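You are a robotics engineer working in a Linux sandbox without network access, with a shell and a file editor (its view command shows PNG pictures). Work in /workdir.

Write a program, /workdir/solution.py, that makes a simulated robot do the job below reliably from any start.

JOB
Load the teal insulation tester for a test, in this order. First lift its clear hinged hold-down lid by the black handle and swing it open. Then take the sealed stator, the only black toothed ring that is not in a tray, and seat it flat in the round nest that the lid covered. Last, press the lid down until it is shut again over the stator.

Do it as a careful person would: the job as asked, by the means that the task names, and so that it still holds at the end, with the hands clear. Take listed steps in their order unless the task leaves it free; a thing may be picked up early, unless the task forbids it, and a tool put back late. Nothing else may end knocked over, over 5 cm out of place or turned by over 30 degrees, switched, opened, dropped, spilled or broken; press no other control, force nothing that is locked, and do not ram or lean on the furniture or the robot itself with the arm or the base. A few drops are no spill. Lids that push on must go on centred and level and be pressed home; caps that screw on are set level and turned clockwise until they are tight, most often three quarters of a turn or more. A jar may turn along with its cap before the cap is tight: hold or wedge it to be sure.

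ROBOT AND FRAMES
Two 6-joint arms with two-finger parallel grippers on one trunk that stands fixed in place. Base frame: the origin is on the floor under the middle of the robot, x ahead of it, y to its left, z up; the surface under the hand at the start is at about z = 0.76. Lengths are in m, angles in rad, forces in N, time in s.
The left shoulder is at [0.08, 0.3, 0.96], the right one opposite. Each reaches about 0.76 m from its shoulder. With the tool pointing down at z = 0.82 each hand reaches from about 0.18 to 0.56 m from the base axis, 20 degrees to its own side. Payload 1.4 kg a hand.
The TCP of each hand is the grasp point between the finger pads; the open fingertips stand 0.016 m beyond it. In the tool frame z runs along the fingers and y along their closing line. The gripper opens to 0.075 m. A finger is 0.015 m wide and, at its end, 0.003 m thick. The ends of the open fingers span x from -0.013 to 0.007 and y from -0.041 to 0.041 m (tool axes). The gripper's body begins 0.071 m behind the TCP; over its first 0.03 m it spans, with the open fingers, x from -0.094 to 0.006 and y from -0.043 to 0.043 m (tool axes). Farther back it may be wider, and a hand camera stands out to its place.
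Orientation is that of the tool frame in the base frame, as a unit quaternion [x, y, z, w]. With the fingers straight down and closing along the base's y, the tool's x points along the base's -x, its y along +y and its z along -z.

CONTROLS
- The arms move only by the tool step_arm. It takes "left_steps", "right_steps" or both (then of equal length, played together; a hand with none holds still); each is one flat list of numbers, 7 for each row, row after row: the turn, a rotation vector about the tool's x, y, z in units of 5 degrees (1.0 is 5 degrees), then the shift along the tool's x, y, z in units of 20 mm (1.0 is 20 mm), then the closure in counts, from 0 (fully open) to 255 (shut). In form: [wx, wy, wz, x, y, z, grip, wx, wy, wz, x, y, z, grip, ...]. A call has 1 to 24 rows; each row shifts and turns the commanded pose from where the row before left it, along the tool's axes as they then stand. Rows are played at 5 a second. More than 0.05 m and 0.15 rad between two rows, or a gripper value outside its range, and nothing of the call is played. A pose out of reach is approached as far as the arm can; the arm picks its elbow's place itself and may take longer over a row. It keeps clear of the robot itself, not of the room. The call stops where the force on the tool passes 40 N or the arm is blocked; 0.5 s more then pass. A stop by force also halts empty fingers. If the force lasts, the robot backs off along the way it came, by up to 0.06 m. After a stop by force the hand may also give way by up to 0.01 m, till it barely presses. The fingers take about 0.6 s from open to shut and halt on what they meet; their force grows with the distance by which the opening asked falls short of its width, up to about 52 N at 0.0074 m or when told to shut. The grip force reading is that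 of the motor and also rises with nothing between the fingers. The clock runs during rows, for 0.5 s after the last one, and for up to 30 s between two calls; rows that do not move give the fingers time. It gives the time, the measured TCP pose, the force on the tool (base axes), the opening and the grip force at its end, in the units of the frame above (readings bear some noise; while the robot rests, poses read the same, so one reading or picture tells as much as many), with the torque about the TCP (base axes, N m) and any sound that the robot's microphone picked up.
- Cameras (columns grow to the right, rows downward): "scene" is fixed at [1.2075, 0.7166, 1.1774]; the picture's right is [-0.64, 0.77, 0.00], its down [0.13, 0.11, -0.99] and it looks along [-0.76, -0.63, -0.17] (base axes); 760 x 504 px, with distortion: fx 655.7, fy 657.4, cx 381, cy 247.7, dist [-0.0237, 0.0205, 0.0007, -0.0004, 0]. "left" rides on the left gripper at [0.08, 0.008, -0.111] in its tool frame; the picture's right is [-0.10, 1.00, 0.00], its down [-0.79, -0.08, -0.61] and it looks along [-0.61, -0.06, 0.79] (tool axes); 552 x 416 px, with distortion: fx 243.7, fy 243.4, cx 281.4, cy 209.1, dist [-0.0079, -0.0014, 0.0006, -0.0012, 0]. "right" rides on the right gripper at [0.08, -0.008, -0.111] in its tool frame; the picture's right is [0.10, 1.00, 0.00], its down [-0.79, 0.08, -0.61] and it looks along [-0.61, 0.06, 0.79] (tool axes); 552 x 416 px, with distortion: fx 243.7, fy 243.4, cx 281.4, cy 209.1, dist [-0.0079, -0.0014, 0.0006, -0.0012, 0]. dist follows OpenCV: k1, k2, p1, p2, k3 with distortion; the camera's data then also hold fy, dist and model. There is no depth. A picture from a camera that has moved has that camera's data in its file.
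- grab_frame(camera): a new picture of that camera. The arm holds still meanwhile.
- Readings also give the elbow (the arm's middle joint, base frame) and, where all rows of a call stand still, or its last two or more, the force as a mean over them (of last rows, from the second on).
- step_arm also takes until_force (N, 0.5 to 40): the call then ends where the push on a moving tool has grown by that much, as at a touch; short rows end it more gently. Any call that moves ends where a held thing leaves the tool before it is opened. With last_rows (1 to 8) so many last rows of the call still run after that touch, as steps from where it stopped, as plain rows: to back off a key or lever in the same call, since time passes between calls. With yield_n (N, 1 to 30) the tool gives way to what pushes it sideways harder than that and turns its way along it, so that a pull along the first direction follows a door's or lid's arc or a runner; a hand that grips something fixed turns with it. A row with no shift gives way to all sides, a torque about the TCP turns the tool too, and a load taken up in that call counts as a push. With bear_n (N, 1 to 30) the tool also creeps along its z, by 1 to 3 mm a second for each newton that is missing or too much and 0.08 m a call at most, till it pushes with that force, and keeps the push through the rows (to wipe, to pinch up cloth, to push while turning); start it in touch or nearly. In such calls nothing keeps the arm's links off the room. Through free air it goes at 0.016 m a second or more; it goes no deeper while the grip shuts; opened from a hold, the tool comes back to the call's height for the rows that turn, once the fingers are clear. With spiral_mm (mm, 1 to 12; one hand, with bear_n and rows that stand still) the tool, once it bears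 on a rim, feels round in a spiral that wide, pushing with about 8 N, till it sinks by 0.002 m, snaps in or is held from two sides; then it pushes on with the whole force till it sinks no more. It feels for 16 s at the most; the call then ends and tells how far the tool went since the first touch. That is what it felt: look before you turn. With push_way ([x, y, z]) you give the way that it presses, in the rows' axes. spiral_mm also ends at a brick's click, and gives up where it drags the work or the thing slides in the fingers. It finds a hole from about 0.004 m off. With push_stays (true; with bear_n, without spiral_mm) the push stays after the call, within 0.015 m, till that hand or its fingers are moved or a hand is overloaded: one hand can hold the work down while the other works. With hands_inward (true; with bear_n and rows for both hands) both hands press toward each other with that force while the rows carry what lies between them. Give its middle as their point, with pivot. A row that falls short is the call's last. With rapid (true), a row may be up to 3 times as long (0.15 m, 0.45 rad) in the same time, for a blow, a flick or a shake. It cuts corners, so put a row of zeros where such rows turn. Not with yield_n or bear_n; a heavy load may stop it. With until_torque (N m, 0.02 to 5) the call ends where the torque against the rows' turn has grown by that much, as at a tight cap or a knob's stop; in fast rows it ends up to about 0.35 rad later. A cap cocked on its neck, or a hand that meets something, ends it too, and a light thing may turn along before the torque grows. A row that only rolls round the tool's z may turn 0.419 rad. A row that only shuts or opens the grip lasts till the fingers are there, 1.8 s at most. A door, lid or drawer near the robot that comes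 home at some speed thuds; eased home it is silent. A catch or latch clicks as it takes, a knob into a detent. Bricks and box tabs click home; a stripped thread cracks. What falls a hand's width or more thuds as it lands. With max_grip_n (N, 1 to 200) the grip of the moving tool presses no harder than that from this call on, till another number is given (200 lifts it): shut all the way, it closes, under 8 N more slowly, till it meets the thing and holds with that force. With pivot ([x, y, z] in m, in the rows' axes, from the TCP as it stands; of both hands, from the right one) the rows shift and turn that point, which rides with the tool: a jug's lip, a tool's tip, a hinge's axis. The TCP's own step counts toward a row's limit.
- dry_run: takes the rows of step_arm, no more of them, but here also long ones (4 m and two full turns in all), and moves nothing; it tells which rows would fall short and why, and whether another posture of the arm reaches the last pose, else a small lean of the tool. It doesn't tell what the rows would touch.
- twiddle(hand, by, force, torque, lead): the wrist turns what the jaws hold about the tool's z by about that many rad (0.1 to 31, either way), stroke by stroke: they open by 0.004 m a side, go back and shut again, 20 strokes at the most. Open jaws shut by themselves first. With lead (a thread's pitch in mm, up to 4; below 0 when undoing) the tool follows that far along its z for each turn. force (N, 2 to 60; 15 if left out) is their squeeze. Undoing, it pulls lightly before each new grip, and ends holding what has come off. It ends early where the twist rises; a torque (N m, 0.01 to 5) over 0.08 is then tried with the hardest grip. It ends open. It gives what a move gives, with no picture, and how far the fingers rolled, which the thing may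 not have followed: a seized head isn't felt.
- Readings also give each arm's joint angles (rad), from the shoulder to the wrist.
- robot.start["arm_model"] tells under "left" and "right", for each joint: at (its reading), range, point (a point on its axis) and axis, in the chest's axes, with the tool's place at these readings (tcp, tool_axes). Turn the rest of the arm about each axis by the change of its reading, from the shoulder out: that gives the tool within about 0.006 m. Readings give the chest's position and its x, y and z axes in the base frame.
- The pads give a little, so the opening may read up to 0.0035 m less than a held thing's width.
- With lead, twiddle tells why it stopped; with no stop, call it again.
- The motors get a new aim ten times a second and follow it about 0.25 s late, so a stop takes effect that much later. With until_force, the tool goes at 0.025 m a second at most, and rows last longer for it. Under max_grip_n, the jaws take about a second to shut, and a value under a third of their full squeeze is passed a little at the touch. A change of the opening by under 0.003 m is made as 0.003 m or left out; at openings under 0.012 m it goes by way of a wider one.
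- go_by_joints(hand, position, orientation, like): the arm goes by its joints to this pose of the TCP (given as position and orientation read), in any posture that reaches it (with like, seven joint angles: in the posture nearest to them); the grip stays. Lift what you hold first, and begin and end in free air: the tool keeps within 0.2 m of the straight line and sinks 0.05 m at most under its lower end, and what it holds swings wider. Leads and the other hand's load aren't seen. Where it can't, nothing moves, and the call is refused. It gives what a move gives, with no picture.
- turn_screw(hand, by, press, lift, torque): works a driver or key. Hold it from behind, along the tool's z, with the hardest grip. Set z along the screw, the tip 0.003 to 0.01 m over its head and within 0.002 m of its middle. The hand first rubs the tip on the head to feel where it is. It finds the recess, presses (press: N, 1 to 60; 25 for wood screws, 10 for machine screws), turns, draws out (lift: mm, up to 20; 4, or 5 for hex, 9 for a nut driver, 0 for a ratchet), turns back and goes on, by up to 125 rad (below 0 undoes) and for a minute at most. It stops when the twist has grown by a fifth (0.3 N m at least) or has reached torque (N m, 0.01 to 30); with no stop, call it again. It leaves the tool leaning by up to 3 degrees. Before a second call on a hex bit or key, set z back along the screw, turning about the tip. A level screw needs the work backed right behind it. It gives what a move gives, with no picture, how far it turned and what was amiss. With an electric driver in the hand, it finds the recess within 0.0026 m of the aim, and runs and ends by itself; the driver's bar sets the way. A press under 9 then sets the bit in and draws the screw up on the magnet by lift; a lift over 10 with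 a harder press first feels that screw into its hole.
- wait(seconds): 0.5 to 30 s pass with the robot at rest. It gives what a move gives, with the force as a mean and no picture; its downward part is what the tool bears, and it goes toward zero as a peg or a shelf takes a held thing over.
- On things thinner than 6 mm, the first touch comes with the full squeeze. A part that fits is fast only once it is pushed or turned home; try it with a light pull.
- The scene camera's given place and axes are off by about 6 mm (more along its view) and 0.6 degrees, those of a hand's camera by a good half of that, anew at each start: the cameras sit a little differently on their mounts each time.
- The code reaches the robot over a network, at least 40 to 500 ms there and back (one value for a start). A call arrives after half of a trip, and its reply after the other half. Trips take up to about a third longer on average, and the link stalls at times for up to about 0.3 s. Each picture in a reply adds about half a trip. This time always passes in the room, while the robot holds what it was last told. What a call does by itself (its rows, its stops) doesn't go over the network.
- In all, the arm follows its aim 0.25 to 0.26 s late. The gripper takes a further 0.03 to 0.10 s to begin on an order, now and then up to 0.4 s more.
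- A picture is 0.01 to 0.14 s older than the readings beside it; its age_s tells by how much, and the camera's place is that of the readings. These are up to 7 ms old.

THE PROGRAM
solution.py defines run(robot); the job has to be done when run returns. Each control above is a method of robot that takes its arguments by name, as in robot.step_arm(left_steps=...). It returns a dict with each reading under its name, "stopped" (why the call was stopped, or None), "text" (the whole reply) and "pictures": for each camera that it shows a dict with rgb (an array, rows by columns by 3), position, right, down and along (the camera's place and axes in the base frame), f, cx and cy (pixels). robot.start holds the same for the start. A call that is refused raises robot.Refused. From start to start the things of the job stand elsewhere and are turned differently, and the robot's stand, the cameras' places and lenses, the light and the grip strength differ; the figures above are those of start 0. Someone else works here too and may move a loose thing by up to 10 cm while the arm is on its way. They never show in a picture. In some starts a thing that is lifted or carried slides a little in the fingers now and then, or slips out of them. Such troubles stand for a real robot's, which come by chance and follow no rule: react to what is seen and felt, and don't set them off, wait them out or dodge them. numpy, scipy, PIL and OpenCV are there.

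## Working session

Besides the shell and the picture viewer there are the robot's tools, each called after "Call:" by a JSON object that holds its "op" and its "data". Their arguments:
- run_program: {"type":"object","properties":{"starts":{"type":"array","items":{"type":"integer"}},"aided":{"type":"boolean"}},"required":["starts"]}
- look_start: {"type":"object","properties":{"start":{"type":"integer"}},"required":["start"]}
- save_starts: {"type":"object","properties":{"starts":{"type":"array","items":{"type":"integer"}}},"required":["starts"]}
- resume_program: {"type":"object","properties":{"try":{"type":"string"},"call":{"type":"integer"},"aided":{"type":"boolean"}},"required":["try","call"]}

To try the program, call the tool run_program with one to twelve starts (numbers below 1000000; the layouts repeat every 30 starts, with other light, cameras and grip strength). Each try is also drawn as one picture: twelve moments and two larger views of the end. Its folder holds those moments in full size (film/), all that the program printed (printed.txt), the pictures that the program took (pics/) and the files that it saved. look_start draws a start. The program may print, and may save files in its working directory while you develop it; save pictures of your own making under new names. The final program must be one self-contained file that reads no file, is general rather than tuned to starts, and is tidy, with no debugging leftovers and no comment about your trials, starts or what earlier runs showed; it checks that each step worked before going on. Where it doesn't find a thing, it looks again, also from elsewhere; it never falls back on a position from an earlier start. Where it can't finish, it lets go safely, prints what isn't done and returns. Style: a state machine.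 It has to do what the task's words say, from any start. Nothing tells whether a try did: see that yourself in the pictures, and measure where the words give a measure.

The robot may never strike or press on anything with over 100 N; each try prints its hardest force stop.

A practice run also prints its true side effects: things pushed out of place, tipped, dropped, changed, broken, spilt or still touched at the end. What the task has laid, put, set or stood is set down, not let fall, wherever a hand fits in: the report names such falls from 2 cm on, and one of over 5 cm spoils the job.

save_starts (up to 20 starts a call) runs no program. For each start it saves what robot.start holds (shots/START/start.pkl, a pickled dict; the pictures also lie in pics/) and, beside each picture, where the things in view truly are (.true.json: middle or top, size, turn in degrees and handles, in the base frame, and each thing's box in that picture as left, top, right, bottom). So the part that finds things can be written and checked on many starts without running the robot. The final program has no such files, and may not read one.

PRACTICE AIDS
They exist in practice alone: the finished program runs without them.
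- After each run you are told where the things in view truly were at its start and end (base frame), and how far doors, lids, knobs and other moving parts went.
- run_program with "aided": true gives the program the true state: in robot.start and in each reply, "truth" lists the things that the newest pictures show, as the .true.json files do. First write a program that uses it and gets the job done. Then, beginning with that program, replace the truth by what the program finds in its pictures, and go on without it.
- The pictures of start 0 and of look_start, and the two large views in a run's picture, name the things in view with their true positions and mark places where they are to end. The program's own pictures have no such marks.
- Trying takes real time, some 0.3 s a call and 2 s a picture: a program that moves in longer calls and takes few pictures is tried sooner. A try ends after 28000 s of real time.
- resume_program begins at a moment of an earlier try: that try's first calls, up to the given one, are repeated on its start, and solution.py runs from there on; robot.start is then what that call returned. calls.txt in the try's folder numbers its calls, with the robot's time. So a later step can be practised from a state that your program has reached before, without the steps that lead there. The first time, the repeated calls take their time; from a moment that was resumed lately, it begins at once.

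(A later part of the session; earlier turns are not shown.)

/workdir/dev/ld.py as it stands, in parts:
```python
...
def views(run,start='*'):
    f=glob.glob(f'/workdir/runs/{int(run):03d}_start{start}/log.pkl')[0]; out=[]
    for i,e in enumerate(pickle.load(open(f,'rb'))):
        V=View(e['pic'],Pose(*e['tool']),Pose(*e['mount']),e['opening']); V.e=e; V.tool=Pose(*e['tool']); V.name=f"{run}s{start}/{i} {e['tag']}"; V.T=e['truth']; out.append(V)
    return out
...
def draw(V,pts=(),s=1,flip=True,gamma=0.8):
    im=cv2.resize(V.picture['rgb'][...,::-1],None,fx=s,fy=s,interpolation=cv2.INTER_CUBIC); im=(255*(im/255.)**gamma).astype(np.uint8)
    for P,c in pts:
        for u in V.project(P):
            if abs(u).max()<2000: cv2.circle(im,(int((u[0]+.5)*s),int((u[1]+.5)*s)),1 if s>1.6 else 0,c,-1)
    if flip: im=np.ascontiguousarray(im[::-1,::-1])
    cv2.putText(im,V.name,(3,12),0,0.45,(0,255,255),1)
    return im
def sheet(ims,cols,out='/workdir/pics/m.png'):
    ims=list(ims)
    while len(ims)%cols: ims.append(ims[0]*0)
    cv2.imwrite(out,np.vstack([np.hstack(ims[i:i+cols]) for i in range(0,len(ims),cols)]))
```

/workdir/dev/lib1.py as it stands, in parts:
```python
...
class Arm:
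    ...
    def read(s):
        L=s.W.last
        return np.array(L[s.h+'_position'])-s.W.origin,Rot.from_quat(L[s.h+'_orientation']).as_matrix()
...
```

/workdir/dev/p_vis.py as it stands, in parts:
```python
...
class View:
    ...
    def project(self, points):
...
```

Call:
{"op": "resume_program", "data": {"try": "010_start8", "call": 94, "aided": true}}

```text
start 8: the program ran to its end; ended at 116 s after 0 calls; force stops 0; side effects: none; picture: runs/011_start8/film.png
truly, at the start (base frame, m): tester lid middle [0.492, 0.015, 0.847], turned to -0.0 degrees (shut 0.0, open 95.0); sealed stator middle [0.254, -0.23, 0.773], turned 56.0 degrees; tester nest top [0.495, 0.015, 0.812], turned -90.0 degrees; ink pad middle [0.435, 0.315, 0.768], turned -90.0 degrees; marker pen middle [0.42, 0.185, 0.769], turned -8.0 degrees; rubber stamp middle [0.26, 0.34, 0.799], turned -86.0 degrees; test button middle [0.46, -0.13, 0.814], slid to -0.0 (shut 0.0, open 0.004); drip pan middle [0.477, -0.44, 0.768], turned -88.0 degrees; pad of batch slips middle [0.275, 0.19, 0.764], turned -86.0 degrees; nozzle cap middle [0.47, -0.5, 0.784], turned -90.0 degrees; rag middle [0.28, -0.472, 0.769], its own corners [[0.2, -0.461, 0.761], [0.206, -0.547, 0.77], [0.368, -0.463, 0.766], [0.347, -0.409, 0.76]], 58% lying open; tester power switch middle [0.508, -0.08, 0.822], turned to -0.0 degrees (shut 0.0, open 50.0); insulation tester cord middle [0.633, 0.22, 0.769]; contact pad middle [0.495, 0.015, 0.837], slid to -0.0 (shut 0.0, open 0.003); parts brush middle [0.67, -0.4, 0.777], turned -82.0 degrees; solvent spray middle [0.705, -0.265, 0.895], turned -82.0 degrees
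truly, at the end (base frame, m): tester lid middle [0.571, 0.015, 0.925], turned to 95.0 degrees (shut 0.0, open 95.0); sealed stator middle [0.253, -0.231, 0.773], turned 60.0 degrees; tester nest top [0.495, 0.015, 0.812], turned -90.0 degrees; rubber stamp middle [0.26, 0.34, 0.799], turned -86.0 degrees; ink pad middle [0.435, 0.315, 0.768], turned -90.0 degrees; test button middle [0.46, -0.13, 0.814], slid to -0.0 (shut 0.0, open 0.004); marker pen middle [0.42, 0.185, 0.769], turned -8.0 degrees; pad of batch slips middle [0.275, 0.19, 0.764], turned -86.0 degrees; rag middle [0.28, -0.472, 0.769], its own corners [[0.2, -0.461, 0.761], [0.206, -0.547, 0.77], [0.368, -0.463, 0.766], [0.347, -0.409, 0.76]], 58% lying open; tester power switch middle [0.508, -0.08, 0.822], turned to -0.0 degrees (shut 0.0, open 50.0); drip pan middle [0.477, -0.44, 0.768], turned -88.0 degrees; insulation tester plug middle [0.66, 0.333, 0.835], turned 0.0 degrees; nozzle cap middle [0.47, -0.5, 0.784], turned -90.0 degrees; insulation tester cord middle [0.633, 0.22, 0.769]; contact pad middle [0.56, 0.015, 0.923], slid to -0.0 (shut 0.0, open 0.003); insulation tester middle [0.53, -0.04, 0.827], turned -90.0 degrees
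truly, parts that move: tester lid turns from 0 (shut) to 95 (open) degrees: -0 at the start, -0 to 95 on the way, 95 at the end; test button slides from 0 (shut) to 4 (open) mm: -0 at the start, -0 to -0 on the way, -0 at the end; tester power switch turns from 0 (shut) to 50 (open) degrees: -0 at the start, -0 to -0 on the way, -0 at the end; contact pad slides from 0 (shut) to 3 (open) mm: -0 at the start, -0 to -0 on the way, -0 at the end
{'stopped': None, 'clock': 116.0, 'left_position': [0.3607, 0.3136, 0.9805], 'left_orientation': [-0.03, 0.985, 0.004, 0.173], 'left_contact_force': [-2.3, 0.1, -2.3], 'left_wrist_torque': [0.0, 0.0, -0.04], 'left_gripper_width': 0.0749, 'left_grasp_force': 0.0, 'left_joint angles': [-0.047, -0.044, 0.0, 1.864, 0.974, 1.573, 0.012], 'left_elbow': [0.069, 0.3001, 1.2241], 'right_position': [0.2809, -0.2468, 0.9385], 'right_orientation': [0.008, 0.918, -0.007, 0.396], 'right_contact_force': [2.7, -0.1, 1.3], 'right_wrist_torque': [0.01, 0.01, 0.05], 'right_gripper_width': 0.0448, 'right_grasp_force': 0.0, 'right_joint angles': [0.405, -0.757, 0.0, 2.623, 0.508, 1.88, 0.298], 'right_elbow': [-0.0878, -0.3641, 1.152], 'right hand out of reach, approached as far as the arm can': "row 9 (row 9: the arm would meet the robot's body; short by 0.017 m and 0.017 rad)", "right joints allow a turn about the tool's z of": [1.92, 0.0], 'chest position': [0.0002, 0.0001, 0.96], 'chest axes': [[1.0, 0.0, 0.0], [0.0, 1.0, 0.0], [0.0, 0.0, 1.0]]}
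clock: 116.0
left_position: [0.3607, 0.3136, 0.9805]
left_orientation: [-0.03, 0.985, 0.004, 0.173]
left_contact_force: [-2.3, 0.1, -2.3]
left_wrist_torque: [0.0, 0.0, -0.04]
left_gripper_width: 0.0749
left_grasp_force: 0.0
left_joint angles: [-0.047, -0.044, 0.0, 1.864, 0.974, 1.573, 0.012]
left_elbow: [0.069, 0.3001, 1.2241]
right_position: [0.2809, -0.2468, 0.9385]
right_orientation: [0.008, 0.918, -0.007, 0.396]
right_contact_force: [2.7, -0.1, 1.3]
right_wrist_torque: [0.01, 0.01, 0.05]
right_gripper_width: 0.0448
right_grasp_force: 0.0
right_joint angles: [0.405, -0.757, 0.0, 2.623, 0.508, 1.88, 0.298]
right_elbow: [-0.0878, -0.3641, 1.152]
right hand out of reach, approached as far as the arm can: row 9 (row 9: the arm would meet the robot's body; short by 0.017 m and 0.017 rad)
right joints allow a turn about the tool's z of: [1.92, 0.0]
chest position: [0.0002, 0.0001, 0.96]
chest axes: [[1.0, 0.0, 0.0], [0.0, 1.0, 0.0], [0.0, 0.0, 1.0]]
```

```bash
cd /workdir/runs; grep -n -E "^==|^[A-Z_]+: |look#|lid |Done|Not done|fit tester|sight" 010_start19/printed.txt | cut -c1-150 | head -150
```

```text
1:== FIND_TESTER
6:   look#0 find_tester:866  LID -0.0 ST [-237.  -39.  760.] yaw 37.0 tilt 0
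7:      fit tester [32 18 63 61 34] [0.53 0.9  0.89 0.88 0.94] [492.9  94.8 828.1] tilt 5.5 yaw 1.6
8:      fit tester [32 19 60 60 35] [0.53 0.95 0.85 0.87 0.97] [492.9  94.8 828.1] tilt 5.5 yaw 1.6
9:== CHECK_OPEN
12:   look#1 inspections:748  LID -0.0 ST [-237.  -39.  760.] yaw 37.0 tilt 0
13:      fit tester [33 20 50 71 33] [0.55 1.   0.76 0.7  0.92] [ -0.9  -4.8 813.2] tilt 0.9 yaw 359.2
14:      sight True error [  3.2 -11.7 -12.4] [ 6.4  0.8 -0.8]
15:      lid -0.5
16:== LIFT_LID
20:   look#2 take_handle:764  LID -0.0 ST [-237.  -39.  760.] yaw 37.0 tilt 0
21:      fit tester [27  0 23 46 20] [0.57 0.   0.66 0.82 0.91] [ -1.5   8.6 821.3] tilt 0.8 yaw 358.6
22:      sight True error [  6.1 -21.8 -20.6] [6.1 1.6 0.6]
23:      lid -0.5
47:== CHECK_OPEN
50:   look#3 inspections:748  NESTMOVED [-1.  0.  0.] LID 75.0 ST [-236.  -39.  760.] yaw 37.0 tilt 0
51:      fit tester [53 18 41 60 35] [0.88 0.9  0.69 0.58 0.97] [  1.7  -6.3 802.5] tilt 0.7 yaw 1.0
52:      sight True error [  3.3 -13.6 -12.6] [ 6.4  0.9 -0.4]
53:      lid 70.0
54:== PUSH_LID
66:== CHECK_OPEN
69:   look#4 inspections:748  NESTMOVED [-1.  0.  0.] LID 95.0 ST [-236.  -39.  760.] yaw 37.0 tilt 0
70:      fit tester [50 19 45 67 35] [0.83 0.95 0.68 0.66 0.97] [ -0.5   0.2 811.9] tilt 0.2 yaw 0.3
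71:      sight True error [  3.6 -13.1 -12.8] [ 6.4  0.8 -0.6]
72:      lid 95.0
73:== FIND_STATOR
76:   look#5 find_stator:911  NESTMOVED [-1.  0.  0.] LID 95.0 ST [-236.  -39.  760.] yaw 37.0 tilt 0
77:      fit tester [57 20 38 17 33] [0.95 1.   0.81 0.85 0.97] [-14.4   7.1 801.3] tilt 2.5 yaw 1.9
78:      sight True error [10.2 -8.9 -9.2] [ 5.1 -1.4 -2.4]
84:== GRASP_STATOR
88:   look#6 follow_stato:786  NESTMOVED [-1.  0.  0.] LID 95.0 ST [-236.  -39.  760.] yaw 37.0 tilt 0
92:   look#7 follow_stato:786  NESTMOVED [-1.  0.  0.] LID 95.0 ST [-236.  -39.  760.] yaw 37.0 tilt 0
100:   look#8 follow_stato:786  NESTMOVED [-1.  0.  0.] LID 95.0 ST [-236.  -39.  760.] yaw 37.0 tilt 0
102:GRASP_STATOR: the stator isn't where it was seen
106:== FIND_STATOR
109:   look#9 find_stator:911  NESTMOVED [-1.  0.  0.] LID 95.0 ST [-236.  -39.  760.] yaw 37.0 tilt 0
110:      fit tester [51 17 33 14 27] [0.93 0.85 0.8  1.   0.93] [ -0.4   2.  812.4] tilt 0.3 yaw 0.3
111:      sight True error [10.1 -8.5 -9.4] [ 4.8 -1.5 -2.7]
117:== GRASP_STATOR
121:   look#10 follow_stato:786  NESTMOVED [-1.  0.  0.] LID 95.0 ST [-236.  -39.  760.] yaw 37.0 tilt 0
125:   look#11 follow_stato:786  NESTMOVED [-1.  0.  0.] LID 95.0 ST [-236.  -39.  760.] yaw 37.0 tilt 0
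132:   look#12 follow_stato:786  NESTMOVED [-1.  0.  0.] LID 95.0 ST [-236.  -39.  760.] yaw 37.0 tilt 0
138:   look#13 see_held:795  NESTMOVED [-1.  0.  0.] LID 95.0 ST [-234.  -42.  786.] yaw 41.0 tilt 0
140:== SEAT_STATOR
142:   look#14 see_held:795  NESTMOVED [-1.  0.  0.] LID 95.0 ST [-159.   -3.  783.] yaw 4.0 tilt 23
148:SEAT_STATOR: the stator doesn't sit in the fingers
161:== CHECK_SEAT
164:   look#15 inspections:748  NESTMOVED [-1.  0.  0.] LID 95.0 ST [-152.  -10.  760.] yaw 4.0 tilt 0
165:      fit tester [52 19 55 58 28] [0.87 0.95 0.64 0.6  0.82] [  9.5  -5.2 821.3] tilt 2.7 yaw 358.1
166:      sight True error [  4.  -11.6 -12. ] [ 6.3  0.9 -0.9]
170:   look#16 inspections:748  NESTMOVED [-1.  0.  0.] LID 95.0 ST [-152.  -10.  760.] yaw 4.0 tilt 0
171:      fit tester [53 19 31 48 36] [0.88 0.95 0.54 0.65 1.  ] [  1.7   6.7 815.2] tilt 1.1 yaw 359.7
172:      sight True error [  3.4 -16.5 -15. ] [ 5.3  1.4 -0.6]
176:   look#17 inspections:748  NESTMOVED [-1.  0.  0.] LID 95.0 ST [-152.  -10.  760.] yaw 4.0 tilt 0
177:      fit tester [50 20 49 27 35] [0.83 1.   0.72 0.27 0.97] [ -3.8  -7.8 804.4] tilt 1.9 yaw 0.3
178:      sight True error [  5.4 -11.2  -9.5] [ 7.   0.5 -0.8]
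180:== FIND_STATOR
183:   look#18 find_stator:911  NESTMOVED [-1.  0.  0.] LID 95.0 ST [-152.  -10.  760.] yaw 4.0 tilt 0
184:      fit tester [50 10 31 11 24] [0.96 0.83 0.76 0.79 0.96] [ -9.7   7.6 807.3] tilt 2.4 yaw 1.4
185:      sight True error [ 9.8 -9.9 -9.6] [ 5.3 -1.3 -2.1]
192:   look#19 find_stator:911  NESTMOVED [-1.  0.  0.] LID 95.0 ST [-152.  -10.  760.] yaw 4.0 tilt 0
193:      fit tester [26 16 69  0 13] [1.   0.8  0.82 0.   0.93] [  9.9   6.4 817.7] tilt 1.9 yaw 0.7
194:      sight True error [  4.5 -11.6  -8.6] [ 4.5  0.4 -2.8]
200:== GRASP_STATOR
204:   look#20 follow_stato:786  NESTMOVED [-1.  0.  0.] LID 95.0 ST [-152.  -10.  760.] yaw 4.0 tilt 0
208:   look#21 follow_stato:786  NESTMOVED [-1.  0.  0.] LID 95.0 ST [-152.  -10.  760.] yaw 4.0 tilt 0
219:   look#22 follow_stato:786  NESTMOVED [-1.  0.  0.] LID 95.0 ST [-147.  -14.  760.] yaw 3.0 tilt 0
225:   look#23 see_held:795  NESTMOVED [-1.  0.  0.] LID 95.0 ST [-152.   -9.  783.] yaw 0.0 tilt 2
227:== SEAT_STATOR
230:   look#24 see_held:795  NESTMOVED [-1.  0.  0.] LID 95.0 ST [-158.    1.  784.] yaw 32.0 tilt 3
234:   look#25 see_held:795  NESTMOVED [-1.  0.  0.] LID 95.0 ST [-79.  -3. 853.] yaw 35.0 tilt 2
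236:      fit tester [20 17 57 31 13] [0.95 0.85 0.63 0.65 0.81] [  4.2  -0.1 816.3] tilt 1.6 yaw 358.8
237:      sight True error [  0.8 -14.7 -11.1] [ 5.8  1.4 -1.7]
240:   look#26 see_held:795  NESTMOVED [-1.  0.  0.] LID 95.0 ST [  0.  -3. 847.] yaw 34.0 tilt 3
244:      fit tester [33  9 25 26 24] [0.77 0.75 0.81 0.5  0.83] [  0.9   2.5 813. ] tilt 0.7 yaw 359.9
245:      sight True error [  0.5 -16.8 -12.2] [ 5.4  2.  -1.6]
247:   look#27 see_held:795  NESTMOVED [-1.  0.  0.] LID 95.0 ST [  0.  -1. 844.] yaw 34.0 tilt 2
249:      fit tester [37  7 24 21 26] [0.9  0.58 0.77 0.4  0.9 ] [ -0.3  -0.6 811.9] tilt 0.1 yaw 360.0
250:      sight True error [  0.8 -16.1 -12.1] [ 5.3  1.9 -1.6]
258:   look#28 see_held:795  NESTMOVED [-1.  0.  0.] LID 95.0 ST [  1.   0. 823.] yaw 34.0 tilt 3
260:      fit tester [27  6 22  8 25] [0.77 0.5  0.69 0.53 0.89] [ -0.3   0.2 811.1] tilt 0.0 yaw 0.0
261:      sight True error [  1.1 -16.3 -11.3] [ 5.3  1.9 -1.6]
264:== CHECK_SEAT
267:   look#29 inspections:748  NESTMOVED [-1.  0.  0.] LID 95.0 ST [  2.   1. 812.] yaw 34.0 tilt 0
268:      fit tester [27 17 49 55 35] [0.45 0.85 0.74 0.55 0.97] [ -6.4  -7.9 812.4] tilt 1.4 yaw 359.1
269:      sight True error [  4.6 -12.8 -13.2] [ 6.3  1.  -0.6]
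271:== CHECK_SHUT
274:   look#30 inspections:748  NESTMOVED [-1.  0.  0.] LID 95.0 ST [  2.   1. 812.] yaw 34.0 tilt 0
275:      fit tester [21 19 43 50 35] [0.35 0.95 0.61 0.51 0.97] [  0.4  -0.5 811.7] tilt 0.2 yaw 359.9
276:      sight True error [  3.8 -12.9 -13.2] [ 6.4  0.8 -0.5]
277:      lid 93.5
278:== DRAW_LID
294:== CHECK_SHUT
297:   look#31 inspections:748  NESTMOVED [-1.  0.  0.] LID 40.5 ST [  2.   1. 812.] yaw 34.0 tilt 0
298:      fit tester [27 19 46 71 35] [0.45 0.95 0.7  0.72 0.97] [ -0.    0.5 812.4] tilt 0.2 yaw 0.1
299:      sight True error [  4.4 -12.9 -13.2] [ 6.3  1.  -0.6]
300:      lid 40.0
301:== PRESS_LID
305:   look#32 take_handle:764  NESTMOVED [-1.  0.  0.] LID 40.5 ST [  2.   1. 812.] yaw 34.0 tilt 0
306:      fit tester [30  0 24 26 22] [0.58 0.   0.62 0.84 1.  ] [  6.3  11.  814.3] tilt 2.0 yaw 1.8
307:      sight True error [ -0.8 -18.3 -15.3] [ 4.3  1.4 -2.5]
308:      lid 40.0
326:PRESS_LID: the left arm was stopped: stopped in row 2 (left hand): the force on the tool passed its limit at 40 N (the readings are from after the
331:== CHECK_SHUT
334:   look#33 inspections:748  LID -0.0 ST [  1.   0. 812.] yaw 34.0 tilt 0
335:      fit tester [10 19 48 72 32] [0.17 0.95 0.75 0.71 0.89] [ -5.7 -15.6 809. ] tilt 2.1 yaw 358.1
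336:      sight True error [  2.1 -13.1 -11.8] [ 6.4  1.  -0.5]
337:      lid -0.5
338:== PRESS_LID
342:   look#34 take_handle:764  LID -0.0 ST [  1.   0. 812.] yaw 34.0 tilt 0
343:      fit tester [18  0 23 46 19] [0.38 0.   0.7  0.81 0.9 ] [ -3.    8.3 821.9] tilt 0.7 yaw 358.7
344:      sight True error [  6.1 -22.3 -20.9] [6.  1.7 0.7]
345:      lid -0.5
357:== CHECK_SHUT
360:   look#35 inspections:748  LID -0.0 ST [  1.   0. 812.] yaw 34.0 tilt 0
361:      fit tester [17 19 43 70 31] [0.28 0.95 0.68 0.67 0.86] [  2.9  -6.6 802.6] tilt 0.7 yaw 1.0
362:      sight True error [  2.1 -13.7 -13.1] [ 6.2  1.  -0.2]
363:      lid 0.0
365:Done: the stator is seated and the lid is shut.
```

```bash
cd /workdir/runs; sed -n '84,104p;128,160p;200,226p;301,356p' 010_start19/printed.txt | cut -c1-175 | sed 's/NESTMOVED \[[^]]*\]//'
```

```text
== GRASP_STATOR
grasp_stator:922 opening 0.045 -> 0.0449 0.1 pos [-239.6  -60.4  962.4] 
grasp_stator:923 l t75 k0.0 pos [-202.9  -12.6  909.4] err [ 1.8 -0.7  1.7] [ 0.2 -0.8  0.2] lead [-1.8  0.7 -1.7] w 0.0449 0.0 F [-2 -1  2] 
grasp_stator:924 l t76 k0.0 pos [-202.2  -15.7  841.2] err [3.2 0.1 2.7] [-0.  -0.7  0. ] lead [-3.2 -0.1 -2.7] w 0.0449 0.0 F [1 0 1] 
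   look#6 follow_stato:786   LID 95.0 ST [-236.  -39.  760.] yaw 37.0 tilt 0
      fit stator [51 27 35] [0.7  0.84 0.83] [-232.3  -31.3  760. ] tilt 2.5 yaw 35.9
grasp_stator:926 l t78 k1 pos [-206.   -18.   823.9] err [-1.7 -0.8 -0.1] [-0.4  0.4  0. ] lead [-1.4  0.7 -2.6] w 0.0449 0.1 F [1 0 3] 
grasp_stator:927 l t78 k1 pos [-205.8  -21.5  812.5] err [-1.   0.1 -0.3] [-0.3  0.1 -0.1] lead [-0.5  0.6 -2.2] w 0.0449 0.1 F [ 5 -1 -1] 
   look#7 follow_stato:786   LID 95.0 ST [-236.  -39.  760.] yaw 37.0 tilt 0
      fit stator [36 26 23] [0.51 0.81 0.55] [-233.1  -32.6  760.3] tilt 2.8 yaw 36.0
grasp_stator:929 l t79 k1 pos [-205.9  -25.4  806.6] err [ 0.5  0.  -0.2] [ 0.4 -0.2 -0. ] lead [-0.9  0.6 -2. ] w 0.0449 0.1 F [-1  1  2] 
grasp_stator:931 l t80 k1 pos [-205.4  -26.2  800.4] err [ 1.2  1.4 -0.8] [ 0.1 -0.1  0.1] lead [-2.2 -0.9 -1.1] w 0.0449 0.0 F [2 1 2] 
grasp_stator:931 l t81 k1 pos [-207.2  -31.   796.9] err [-0.3 -1.2  1.2] [-0.2 -0.1 -0.2] lead [-1.9  0.4 -2.4] w 0.0449 0.1 F [1 2 2] 
grasp_stator:931 l t82 k1 pos [-207.6  -31.4  790.2] err [-0.4  0.5  0.1] [-0.2 -0.1 -0.1] lead [-1.4 -0.2 -2.5] w 0.0449 0.0 F [2 1 2] 
grasp_stator:932 l t83 k1 pos [-211.2  -33.7  783.6] err [-3.8  0.  -1.8] [0.3 0.9 0.4] lead [ 2.4 -0.2 -0.7] w 0.0449 0.1 F [-2  2  3] 
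grasp_stator:932 l t83 k1 pos [-208.2  -33.4  784.3] err [-0.8  0.3 -1.1] [0.2 0.4 0.3] lead [ 3.2 -0.6  0.4] w 0.0449 0.2 F [-1 -1  0] 
   look#8 follow_stato:786   LID 95.0 ST [-236.  -39.  760.] yaw 37.0 tilt 0
      fit stator [27  6 18] [0.44 0.29 0.43] [-234.3  -39.4  759.4] tilt 1.4 yaw 36.5
GRASP_STATOR: the stator isn't where it was seen
withdraw:736     l t84 k0.0 pos [-208.5  -33.7  784.4] err [-0.3 -0.3  0.1] [-0.1  0.1 -0.1] lead [ 0.3  0.3 -0.1] w 0.0449 0.1 F [ 0  0 -1] 
withdraw:740     l t86 k0.0 pos [-208.6  -10.5  836.2] err [-3.   1.7 -4.1] [0.8 0.4 0.4] lead [ 3.  -1.7  4.1] w 0.0449 0.1 F [ 1 -2 -2] 
grasp_stator:931 l t101 k1 pos [-207.3  -27.2  798.6] err [-0.9  0.7 -2.2] [ 0.3  0.1 -0.1] lead [-1.1 -0.1 -0.9] w 0.0449 0.0 F [2 1 0] 
grasp_stator:931 l t102 k1 pos [-206.4  -30.2  795.6] err [ 0.3 -0.1  0.4] [-0.5 -0.2  0.2] lead [-1.4 -0.1 -1.3] w 0.0449 0.0 F [-2  2  1] 
grasp_stator:931 l t102 k1 pos [-210.6  -30.9  788.2] err [-3.6  1.5 -1.4] [ 0.3  0.9 -0.1] lead [ 2.1 -1.5  0.2] w 0.0449 0.0 F [-3  1  1] 
grasp_stator:932 l t103 k1 pos [-207.8  -34.9  786. ] err [-0.5 -0.7  1. ] [ 0.  -0.1 -0.3] lead [ 2.7 -0.8 -0.9] w 0.0449 0.0 F [-1  2  2] 
   look#12 follow_stato:786   LID 95.0 ST [-236.  -39.  760.] yaw 37.0 tilt 0
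      fit stator [31 16 21] [0.53 0.73 0.5 ] [-234.5  -34.2  761. ] tilt 2.2 yaw 35.8
grasp_stator:937 opening 0 -> 0.0296 52.0 pos [-207.2  -35.5  786.3] 
grasp_stator:939 l t105 k1 pos [-213.7  -29.8  787.8] err [ -5.9   5.1 -10.2] [1.4 1.3 0.3] lead [ 8.  -5.3  9. ] w 0.0296 51.5 F [ 1  0 -8] 
grasp_stator:939 l t106 k1 pos [-206.1  -34.2  805.1] err [ 1.7  0.7 -0.9] [ 0.4 -0.5 -0.2] lead [ 6.3 -6.   9.9] w 0.0296 51.7 F [ 0  0 -6] 
grasp_stator:939 l t107 k1 pos [-206.5  -35.1  813.9] err [ 1.3 -0.2 -0.1] [ 0.1 -0.5  0.1] lead [ 5.  -5.8 10. ] w 0.0296 52.2 F [ 1  1 -5] 
   look#13 see_held:795   LID 95.0 ST [-234.  -42.  786.] yaw 41.0 tilt 0
      fit stator [36 14 28] [0.61 0.7  0.7 ] [-231.4  -35.6  789. ] tilt 2.9 yaw 39.8
== SEAT_STATOR
seat_stator:949  l t111 k1 pos [-160.9   26.2  811.9] err [-3.7  0.5  0.8] [-0.4  1.  -0.7] lead [ 8.7 -6.4  9.2] w 0.0273 51.7 F [-3  4 -1] 
   look#14 see_held:795   LID 95.0 ST [-159.   -3.  783.] yaw 4.0 tilt 23
      fit stator [15  1  8] [0.25 0.06 0.2 ] [-155.1    1.7  786.5] tilt 6.2 yaw 41.3
      fit stator [11  0  7] [0.18 0.   0.18] [-164.9    4.4  788.7] tilt 12.8 yaw 39.4
      fit stator [17  3  6] [0.33 0.17 0.17] [-150.6   -2.   786.4] tilt 9.4 yaw 44.5
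      fit stator [ 6  4 14] [0.1  0.19 0.33] [-169.4    2.9  787.4] tilt 24.1 yaw 34.6
      fit stator [13  0  4] [0.26 0.   0.11] [-151.8   -1.3  790.9] tilt 19.4 yaw 42.8
SEAT_STATOR: the stator doesn't sit in the fingers
lower:817        l t112 k1 pos [-159.2   23.7  809.5] err [ 1.9 -2.4  3.4] [-0.2  0.2  0.6] lead [ 6.9 -4.   5.8] w 0.0273 52.0 F [1 1 0] 
lower:817        l t113 k1 pos [-160.    24.8  802.3] err [ 1.1 -1.3  2.2] [-0.5 -0.5  0.1] lead [ 5.8 -2.8  3.5] w 0.0273 51.9 F [-2  2  2] 
lower:817        l t114 k1 pos [-155.1   20.9  801.7] err [ 6.  -5.2  7.6] [-1.4 -1.6 -0.2] lead [-0.1  2.4 -4.1] w 0.0272 51.9 F [-3  3  5] 
lower:817        l t116 k1 pos [-150.4   18.2  799.9] err [10.7 -7.9 11.8] [-2.1 -2.7 -0.1] lead [-10.8  10.2 -15.9] w 0.0272 52.3 F [-3  2 11] 
lower:817        l t116 k1 pos [-150.    17.9  799.6] err [11.1 -8.2 17.5] [-2.1 -2.9 -0.2] lead [-21.8  18.4 -33.4] w 0.0272 52.1 F [-5  3 11] 
lower:818        l t117 k1 pos [-149.9   17.8  799.6] err [11.2 -8.3 17.5] [-2.1 -2.9 -0.2] lead [-33.   26.7 -51. ] w 0.0272 51.6 F [-3  3 11] 
lower:818        l t118 k1 pos [-149.9   17.8  799.6] err [11.2 -8.3 17.5] [-2.2 -2.9 -0.3] lead [-44.1  34.9 -68.5] w 0.0272 51.8 F [-2  3 11] 
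let_go:823       opening 0.04 -> 0.0402 0.2 pos [-153.7   20.8  791.9] 
let_go:824       l t120 k0.0 pos [-161.5   24.2  810.1] err [ 14.   -1.2 -26.6] [ 0.1 -0.2 -0.2] lead [-14.    1.2  26.6] w 0.0402 0.0 F [ 3  0 -3] 
withdraw:736     l t122 k0.0 pos [-148.2   23.6  786.2] err [ 13.3  -0.6 -23.9] [-0.3 -0.6 -0. ] lead [-13.3   0.6  23.9] w 0.0402 0.1 F [-4  2  4] 
withdraw:740     l t123 k0.0 pos [-158.    26.3  813.5] err [ 17.   -3.1 -26.1] [-0.3 -0.5 -0.3] lead [-17.    3.1  26.1] w 0.0402 0.1 F [ 4 -1 -2] 
withdraw:741     l t124 k0.0 pos [-144.4   27.3  891.1] err [ 13.6   1.  -28.9] [0.1 0.  0.3] lead [-13.6  -1.   28.9] w 0.0402 0.1 F [ 0 -1 -3] 
== GRASP_STATOR
grasp_stator:922 opening 0.045 -> 0.045 0.1 pos [-252.4   76.7  937.2] 
grasp_stator:923 l t140 k0.0 pos [-141.3   27.   883.7] err [ 14.1  -0.1 -22.2] [-0.2 -0.8  0.3] lead [-14.1   0.1  22.2] w 0.045 0.0 F [0 0 3] 
grasp_stator:924 l t142 k0.0 pos [-136.    24.4  814.8] err [ 16.5  -0.2 -21.9] [-0.2 -0.9  0.5] lead [-16.5   0.2  21.9] w 0.045 0.1 F [-1 -1  3] 
   look#20 follow_stato:786   LID 95.0 ST [-152.  -10.  760.] yaw 4.0 tilt 0
      fit stator [38 24 25] [0.6  0.75 0.61] [-152.5   -9.1  762.7] tilt 1.3 yaw 2.6
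grasp_stator:926 l t143 k1 pos [-148.8   25.   822.6] err [ 0.4  0.2 -2.6] [ 0.3  0.1 -0.1] lead [-17.    0.   24.5] w 0.045 0.2 F [ 4 -2 -2] 
grasp_stator:927 l t144 k1 pos [-145.9   22.6  815.9] err [-0.   1.2  1.7] [ 0.1 -0.1 -0.2] lead [-16.9  -1.2  22.7] w 0.045 0.0 F [-1  0  4] 
   look#21 follow_stato:786   LID 95.0 ST [-152.  -10.  760.] yaw 4.0 tilt 0
      fit stator [36 25 19] [0.52 0.78 0.45] [-153.9   -9.1  763.8] tilt 1.4 yaw 2.4
grasp_stator:929 l t145 k1 pos [-150.3   20.3  806.6] err [-5.3  1.4 -2.6] [-0.1  0.7 -0.3] lead [-11.6  -2.6  25.3] w 0.045 0.1 F [-3  3  2] 
grasp_stator:929 l t146 k1 pos [-144.6   18.4  809.7] err [ 0.4 -0.5  0.5] [-0.2 -0.3  0. ] lead [-12.   -2.1  24.8] w 0.045 0.1 F [-2  2  1] 
grasp_stator:931 l t146 k1 pos [-144.5   18.   803.3] err [-1.1  0.8 -0.3] [ 0.1  0.2 -0. ] lead [-10.9  -2.9  25.1] w 0.045 0.0 F [-3  2  1] 
grasp_stator:931 l t147 k1 pos [-141.6   15.6  798. ] err [ 0.1 -0.  -0.1] [ 0.   0.2 -0.1] lead [-11.   -2.9  25.2] w 0.045 0.0 F [-3  3  2] 
grasp_stator:931 l t148 k1 pos [-138.1   12.1  793.8] err [ 1.9 -1.9  1.2] [-0.1 -0.3  0.1] lead [-12.9  -1.   24. ] w 0.045 0.0 F [0 2 4] 
grasp_stator:932 l t149 k1 pos [-136.4   11.1  792.6] err [ 2.3 -1.5  4.6] [-0.3 -0.6 -0.1] lead [-15.2   0.5  19.4] w 0.045 0.1 F [-3  2  5] 
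grasp_stator:932 l t150 k1 pos [-132.5    8.4  792.3] err [ 6.2 -4.2  4.3] [-1.  -1.4 -0.3] lead [-21.4   4.7  15.1] w 0.045 0.2 F [-1  1  5] 
grasp_stator:932 l t150 k1 pos [-135.3   10.3  790.1] err [ 3.4 -2.3  2.1] [-0.6 -0.5  0.2] lead [-24.7   7.1  12.9] w 0.045 0.1 F [0 0 1] 
grasp_stator:932 l t151 k1 pos [-138.5   12.4  786.3] err [ 0.2 -0.2 -1.7] [0.  0.4 0.3] lead [-24.9   7.3  14.6] w 0.045 0.0 F [1 0 5] 
   look#22 follow_stato:786   LID 95.0 ST [-147.  -14.  760.] yaw 3.0 tilt 0
      fit stator [30 16 26] [0.48 0.76 0.59] [-149.4  -12.1  763.2] tilt 1.3 yaw 1.5
grasp_stator:937 opening 0 -> 0.0296 51.6 pos [-138.5   12.3  786.3] 
grasp_stator:939 l t154 k1 pos [-147.3   17.8  787.3] err [ -8.8   5.4 -11. ] [1.3 2.1 0.1] lead [-16.1   2.   25.6] w 0.0294 50.2 F [ 2 -1 -4] 
grasp_stator:939 l t155 k1 pos [-149.9   21.1  794.9] err [-11.4   8.7 -11.4] [2.4 2.5 0.4] lead [-4.7 -6.7 37. ] w 0.0293 49.8 F [ 1  0 -6] 
grasp_stator:939 l t156 k1 pos [-140.    14.7  811.5] err [-1.5  2.3 -2.8] [0.6 0.3 0.3] lead [-3.2 -9.  39.8] w 0.0293 49.5 F [-1  1 -4] 
   look#23 see_held:795   LID 95.0 ST [-152.   -9.  783.] yaw 0.0 tilt 2
      fit stator [38 12 20] [0.63 0.67 0.45] [-152.7   -8.2  788. ] tilt 1.2 yaw 43.4
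== PRESS_LID
take_handle:761  opening 0.032 -> 0.0319 0.0 pos [-133.2   34.4  941.8] 
take_handle:762  l t208 k0.0 pos [ -12.9   11.1 1001.5] err [ 11.8  -0.2 -21.2] [ 0.3 -1.2 -0.4] lead [-11.8   0.2  21.2] w 0.0319 0.0 F [-5  1 -3] 
take_handle:763  l t209 k0.0 pos [  4.5   1.7 972.1] err [ 13.5   0.8 -15.3] [-0.  -1.3 -0.3] lead [-13.5  -0.8  15.3] w 0.0319 0.0 F [-2  2  2] 
   look#32 take_handle:764   LID 40.5 ST [  2.   1. 812.] yaw 34.0 tilt 0
      fit tester [30  0 24 26 22] [0.58 0.   0.62 0.84 1.  ] [  6.3  11.  814.3] tilt 2.0 yaw 1.8
      sight True error [ -0.8 -18.3 -15.3] [ 4.3  1.4 -2.5]
      lid 40.0
take_handle:769  l t210 k1 pos [  7.3 -10.8 937.8] err [-3.3  1.2 -5.5] [-0.1  1.2 -0.1] lead [-10.2  -2.   20.8] w 0.0319 0.1 F [-4  1 -1] 
take_handle:770  l t211 k1 pos [ 10.5 -12.3 940.3] err [-0.1 -0.3 -3. ] [0.2 0.2 0.2] lead [-10.1  -1.7  23.8] w 0.0319 0.1 F [-3  1 -1] 
take_handle:770  l t212 k1 pos [ 12.4 -12.3 942.5] err [ 1.8 -0.3 -0.8] [-0.  -0.2  0.2] lead [-11.9  -1.4  24.5] w 0.0319 0.1 F [-2  1 -2] 
take_handle:771  opening 0 -> 0.0099 21.1 pos [ 11.  -12.3 942.4] 
press_lid:1011   l t215 k0.9 pos [  9.5 -12.4 941.8] err [ 5.9 -0.4  3.6] [ 0.1 -1.1 -0.6] lead [-15.3  -0.8  18.6] w 0.0097 20.7 F [4 0 4] 
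press_lid:1011   l t216 k0.9 pos [  1.4 -12.5 936.7] err [ 4.5 -0.5  4.1] [-0.1 -1.5 -0.8] lead [-18.3  -0.2  12.7] w 0.0099 21.1 F [4 0 3] 
press_lid:1011   l t218 k0.9 pos [-14.9 -13.  919.2] err [-5.7 -1.  -7.4] [ 0.4  1.7 -0.4] lead [-10.8   0.8  18.8] w 0.0097 20.2 F [1 0 4] 
press_lid:1011   l t218 k0.9 pos [-22.4 -12.  909.2] err [ -7.5  -0.  -10.9] [ 0.1  2.4 -0.5] lead [-2.2  0.7 27.7] w 0.0097 20.2 F [-1  1  3] 
press_lid:1011   l t219 k0.9 pos [-27.9 -11.8 900.7] err [ -7.8   0.2 -12.4] [ 0.4  2.9 -0.3] lead [ 5.8  0.4 37.4] w 0.0096 19.2 F [-4  2  5] 
press_lid:1011   l t220 k0.9 pos [-32.7 -11.1 889.8] err [ -8.    0.9 -16. ] [ 1.4  3.  -0.3] lead [13.2 -0.5 49.6] w 0.0095 19.2 F [-6  3  4] 
press_lid:1011   l t221 k0.9 pos [-35.3 -11.4 882.8] err [ -6.6   0.6 -15.3] [ 1.1  2.5 -0.7] lead [18.4 -1.  60. ] w 0.0094 18.9 F [-10   6   6] 
press_lid:1011   l t222 k0.9 pos [-29.3 -13.1 881. ] err [ 2.9 -1.1 -9.2] [ 0.8  0.1 -0.5] lead [13.7  0.2 63.1] w 0.0086 4.9 F [-9  3  3] 
press_lid:1011   l t223 k0.9 pos [-26.6 -13.7 883.7] err [ 8.4 -1.7  1.7] [ 0.2 -1.5  0.5] lead [ 4.   1.8 55.1] w 0.0085 4.7 F [-4  2  4] 
press_lid:1014   l t225 k0.9 pos [-27.2 -13.2 883.8] err [ 7.8 -1.2 12.8] [-0.8 -3.4  0.2] lead [-4.2  2.9 36.7] w 0.0088 7.0 F [-4  0  3] 
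press_lid:1014   l t227 k0.9 pos [-28.2 -13.2 881.6] err [ 6.8 -1.2 10.6] [-0.8 -2.8 -0.1] lead [-10.6   3.8  22.4] w 0.0088 6.6 F [-2 -1  2] 
press_lid:1014   l t228 k0.9 pos [-29.  -13.7 877.7] err [ 6.  -1.7  6.7] [-0.7 -1.9 -0.1] lead [-15.5   5.1  13.4] w 0.0088 6.3 F [-1  0  2] 
press_lid:1014   l t229 k0.9 pos [-29.2 -13.7 877.5] err [ 5.8 -1.7  6.5] [-0.9 -1.7 -0.3] lead [-19.7   6.3   5.6] w 0.0088 6.3 F [ 0 -2  0] 
PRESS_LID: the left arm was stopped: stopped in row 2 (left hand): the force on the tool passed its limit at 40 N (the readings are from after the stop); the commanded pose is
withdraw:736     l t231 k0.0 pos [-26.7 -18.7 877.2] err [0. 0. 0.] [ 0.1 -0.  -0.1] lead [0. 0. 0.] w 0.009 4.3 F [-1  0  2] 
withdraw:738     opening 0.019999999999999997 -> 0.02 0.1 pos [-25.5 -18.3 878.6] 
withdraw:740     l t234 k0.0 pos [-65.3  15.5 900.2] err [ 3.6 -1.2 -0.6] [0.1 0.2 0.3] lead [-3.6  1.2  0.6] w 0.02 0.1 F [ 2 -2 -4] 
withdraw:741     l t235 k0.0 pos [-66.1  15.9 914.6] err [-0.8  0.4 -5.4] [0.3 0.8 0.1] lead [ 0.8 -0.4  5.4] w 0.02 0.0 F [ 0  0 -5] 
== CHECK_SHUT
inspections:746  l t238 k0.0 pos [-148.6   35.5  959.5] err [ 1.4  0.5 -5.5] [ 0.2  0.8 -0. ] lead [-1.4 -0.5  5.5] w 0.02 0.0 F [ 1  0 -3] 
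inspections:747  opening 0.075 -> 0.075 0.1 pos [-148.9   35.7  959.7] 
   look#33 inspections:748  LID -0.0 ST [  1.   0. 812.] yaw 34.0 tilt 0
      fit tester [10 19 48 72 32] [0.17 0.95 0.75 0.71 0.89] [ -5.7 -15.6 809. ] tilt 2.1 yaw 358.1
      sight True error [  2.1 -13.1 -11.8] [ 6.4  1.  -0.5]
      lid -0.5
== PRESS_LID
take_handle:761  opening 0.032 -> 0.033 0.0 pos [-146.    41.2  965. ] 
take_handle:762  l t246 k0.0 pos [-105.8   12.9  929.6] err [3.  1.6 1.5] [ 0.4 -0.2  0.1] lead [-3.  -1.6 -1.5] w 0.033 0.1 F [-1 -1  5] 
take_handle:763  l t247 k0.0 pos [-76.9   2.8 906.5] err [-0.9  1.9 -1.1] [0.4 0.2 0.1] lead [ 0.9 -1.9  1.1] w 0.033 0.1 F [-6  1  2] 
   look#34 take_handle:764  LID -0.0 ST [  1.   0. 812.] yaw 34.0 tilt 0
      fit tester [18  0 23 46 19] [0.38 0.   0.7  0.81 0.9 ] [ -3.    8.3 821.9] tilt 0.7 yaw 358.7
      sight True error [  6.1 -22.3 -20.9] [6.  1.7 0.7]
      lid -0.5
take_handle:768  l t249 k1 pos [-61.2  -3.7 895.7] err [-1.6  0.6 -1.6] [0.  0.5 0.1] lead [ 2.5 -2.4  2.7] w 0.033 0.1 F [-4  1  2] 
take_handle:769  l t250 k1 pos [-34.1 -12.  881.9] err [ 0.9  0.  -0.1] [-0.2  0.2  0.2] lead [ 1.6 -2.5  2.7] w 0.033 0.0 F [-4  0  3] 
take_handle:771  opening 0 -> 0.0097 30.3 pos [-34.1 -12.  880.6] 
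press_lid:1011   l t254 k0.9 pos [-34.2 -13.  880.8] err [ 0.8 -1.  -1.2] [ 0.3 -0.1 -0.4] lead [ 0.6 -1.3  4.8] w 0.0097 30.9 F [ 0  0 -2] 
press_lid:1014   l t255 k0.9 pos [-34.4 -12.2 878.7] err [ 0.6 -0.2  7.7] [-0.  -1.1 -0.5] lead [-0.1 -1.  -3.4] w 0.0097 30.7 F [-5  2  7] 
press_lid:1014   l t256 k0.9 pos [-34.4 -12.7 878.2] err [ 0.6 -0.7  7.2] [ 0.  -1.5 -0.6] lead [ -0.8  -0.2 -10.3] w 0.0097 30.9 F [-9  6 10] 
press_lid:1014   l t257 k0.9 pos [-35.  -13.4 878. ] err [ 0.  -1.4  7. ] [ 0.  -1.5 -0.6] lead [ -0.7   1.2 -16.4] w 0.0097 30.3 F [-13   7  11] 
press_lid:1014   l t258 k0.9 pos [-34.4 -12.3 877.4] err [ 0.6 -0.3  6.4] [-0.  -1.5 -0.6] lead [ -1.3   1.3 -21.2] w 0.0097 31.2 F [-14   6  13] 
leave_handle:780 l t259 k0.0 pos [-34.6 -12.5 879.3] err [-0.2 -0.2  1.9] [ 0.1 -0.2 -0.6] lead [ 0.2  0.2 -1.9] w 0.0097 30.6 F [-7  2  3] 
leave_handle:781 opening 0.018 -> 0.0177 0.0 pos [-34.6 -12.2 878.2] 
leave_handle:782 l t261 k0.0 pos [-88.2   8.1 911.6] err [ 4.3  1.1 -0.9] [ 0.1 -0.2  0.1] lead [-4.3 -1.1  0.9] w 0.0177 0.2 F [ 5 -1 -2] 
```

```bash
cd /workdir/dev; cat >> ld.py <<'E'
def crop(V,c,half=85,s=3,pts=(),gamma=0.6):
    im=draw(V,pts,s,flip=False,gamma=gamma); u=(V.project(c)*s).astype(int); h=half*s
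    u=np.clip(u,0,np.array(im.shape[1::-1])-1)
    im=cv2.copyMakeBorder(im,h,h,h,h,0); im=np.ascontiguousarray(im[u[1]:u[1]+2*h,u[0]:u[0]+2*h][::-1,::-1]); cv2.putText(im,V.name,(3,12),0,0.45,(0,255,255),1); return im
E
cat > a1.py <<'E'
exec(open('ld.py').read())
Vs=views(10,19)
sheet([draw(Vs[i],gamma=0.6) for i in (8,13,14,22,32,34)],3)
E
python3 a1.py
```

```text
(no output)
```

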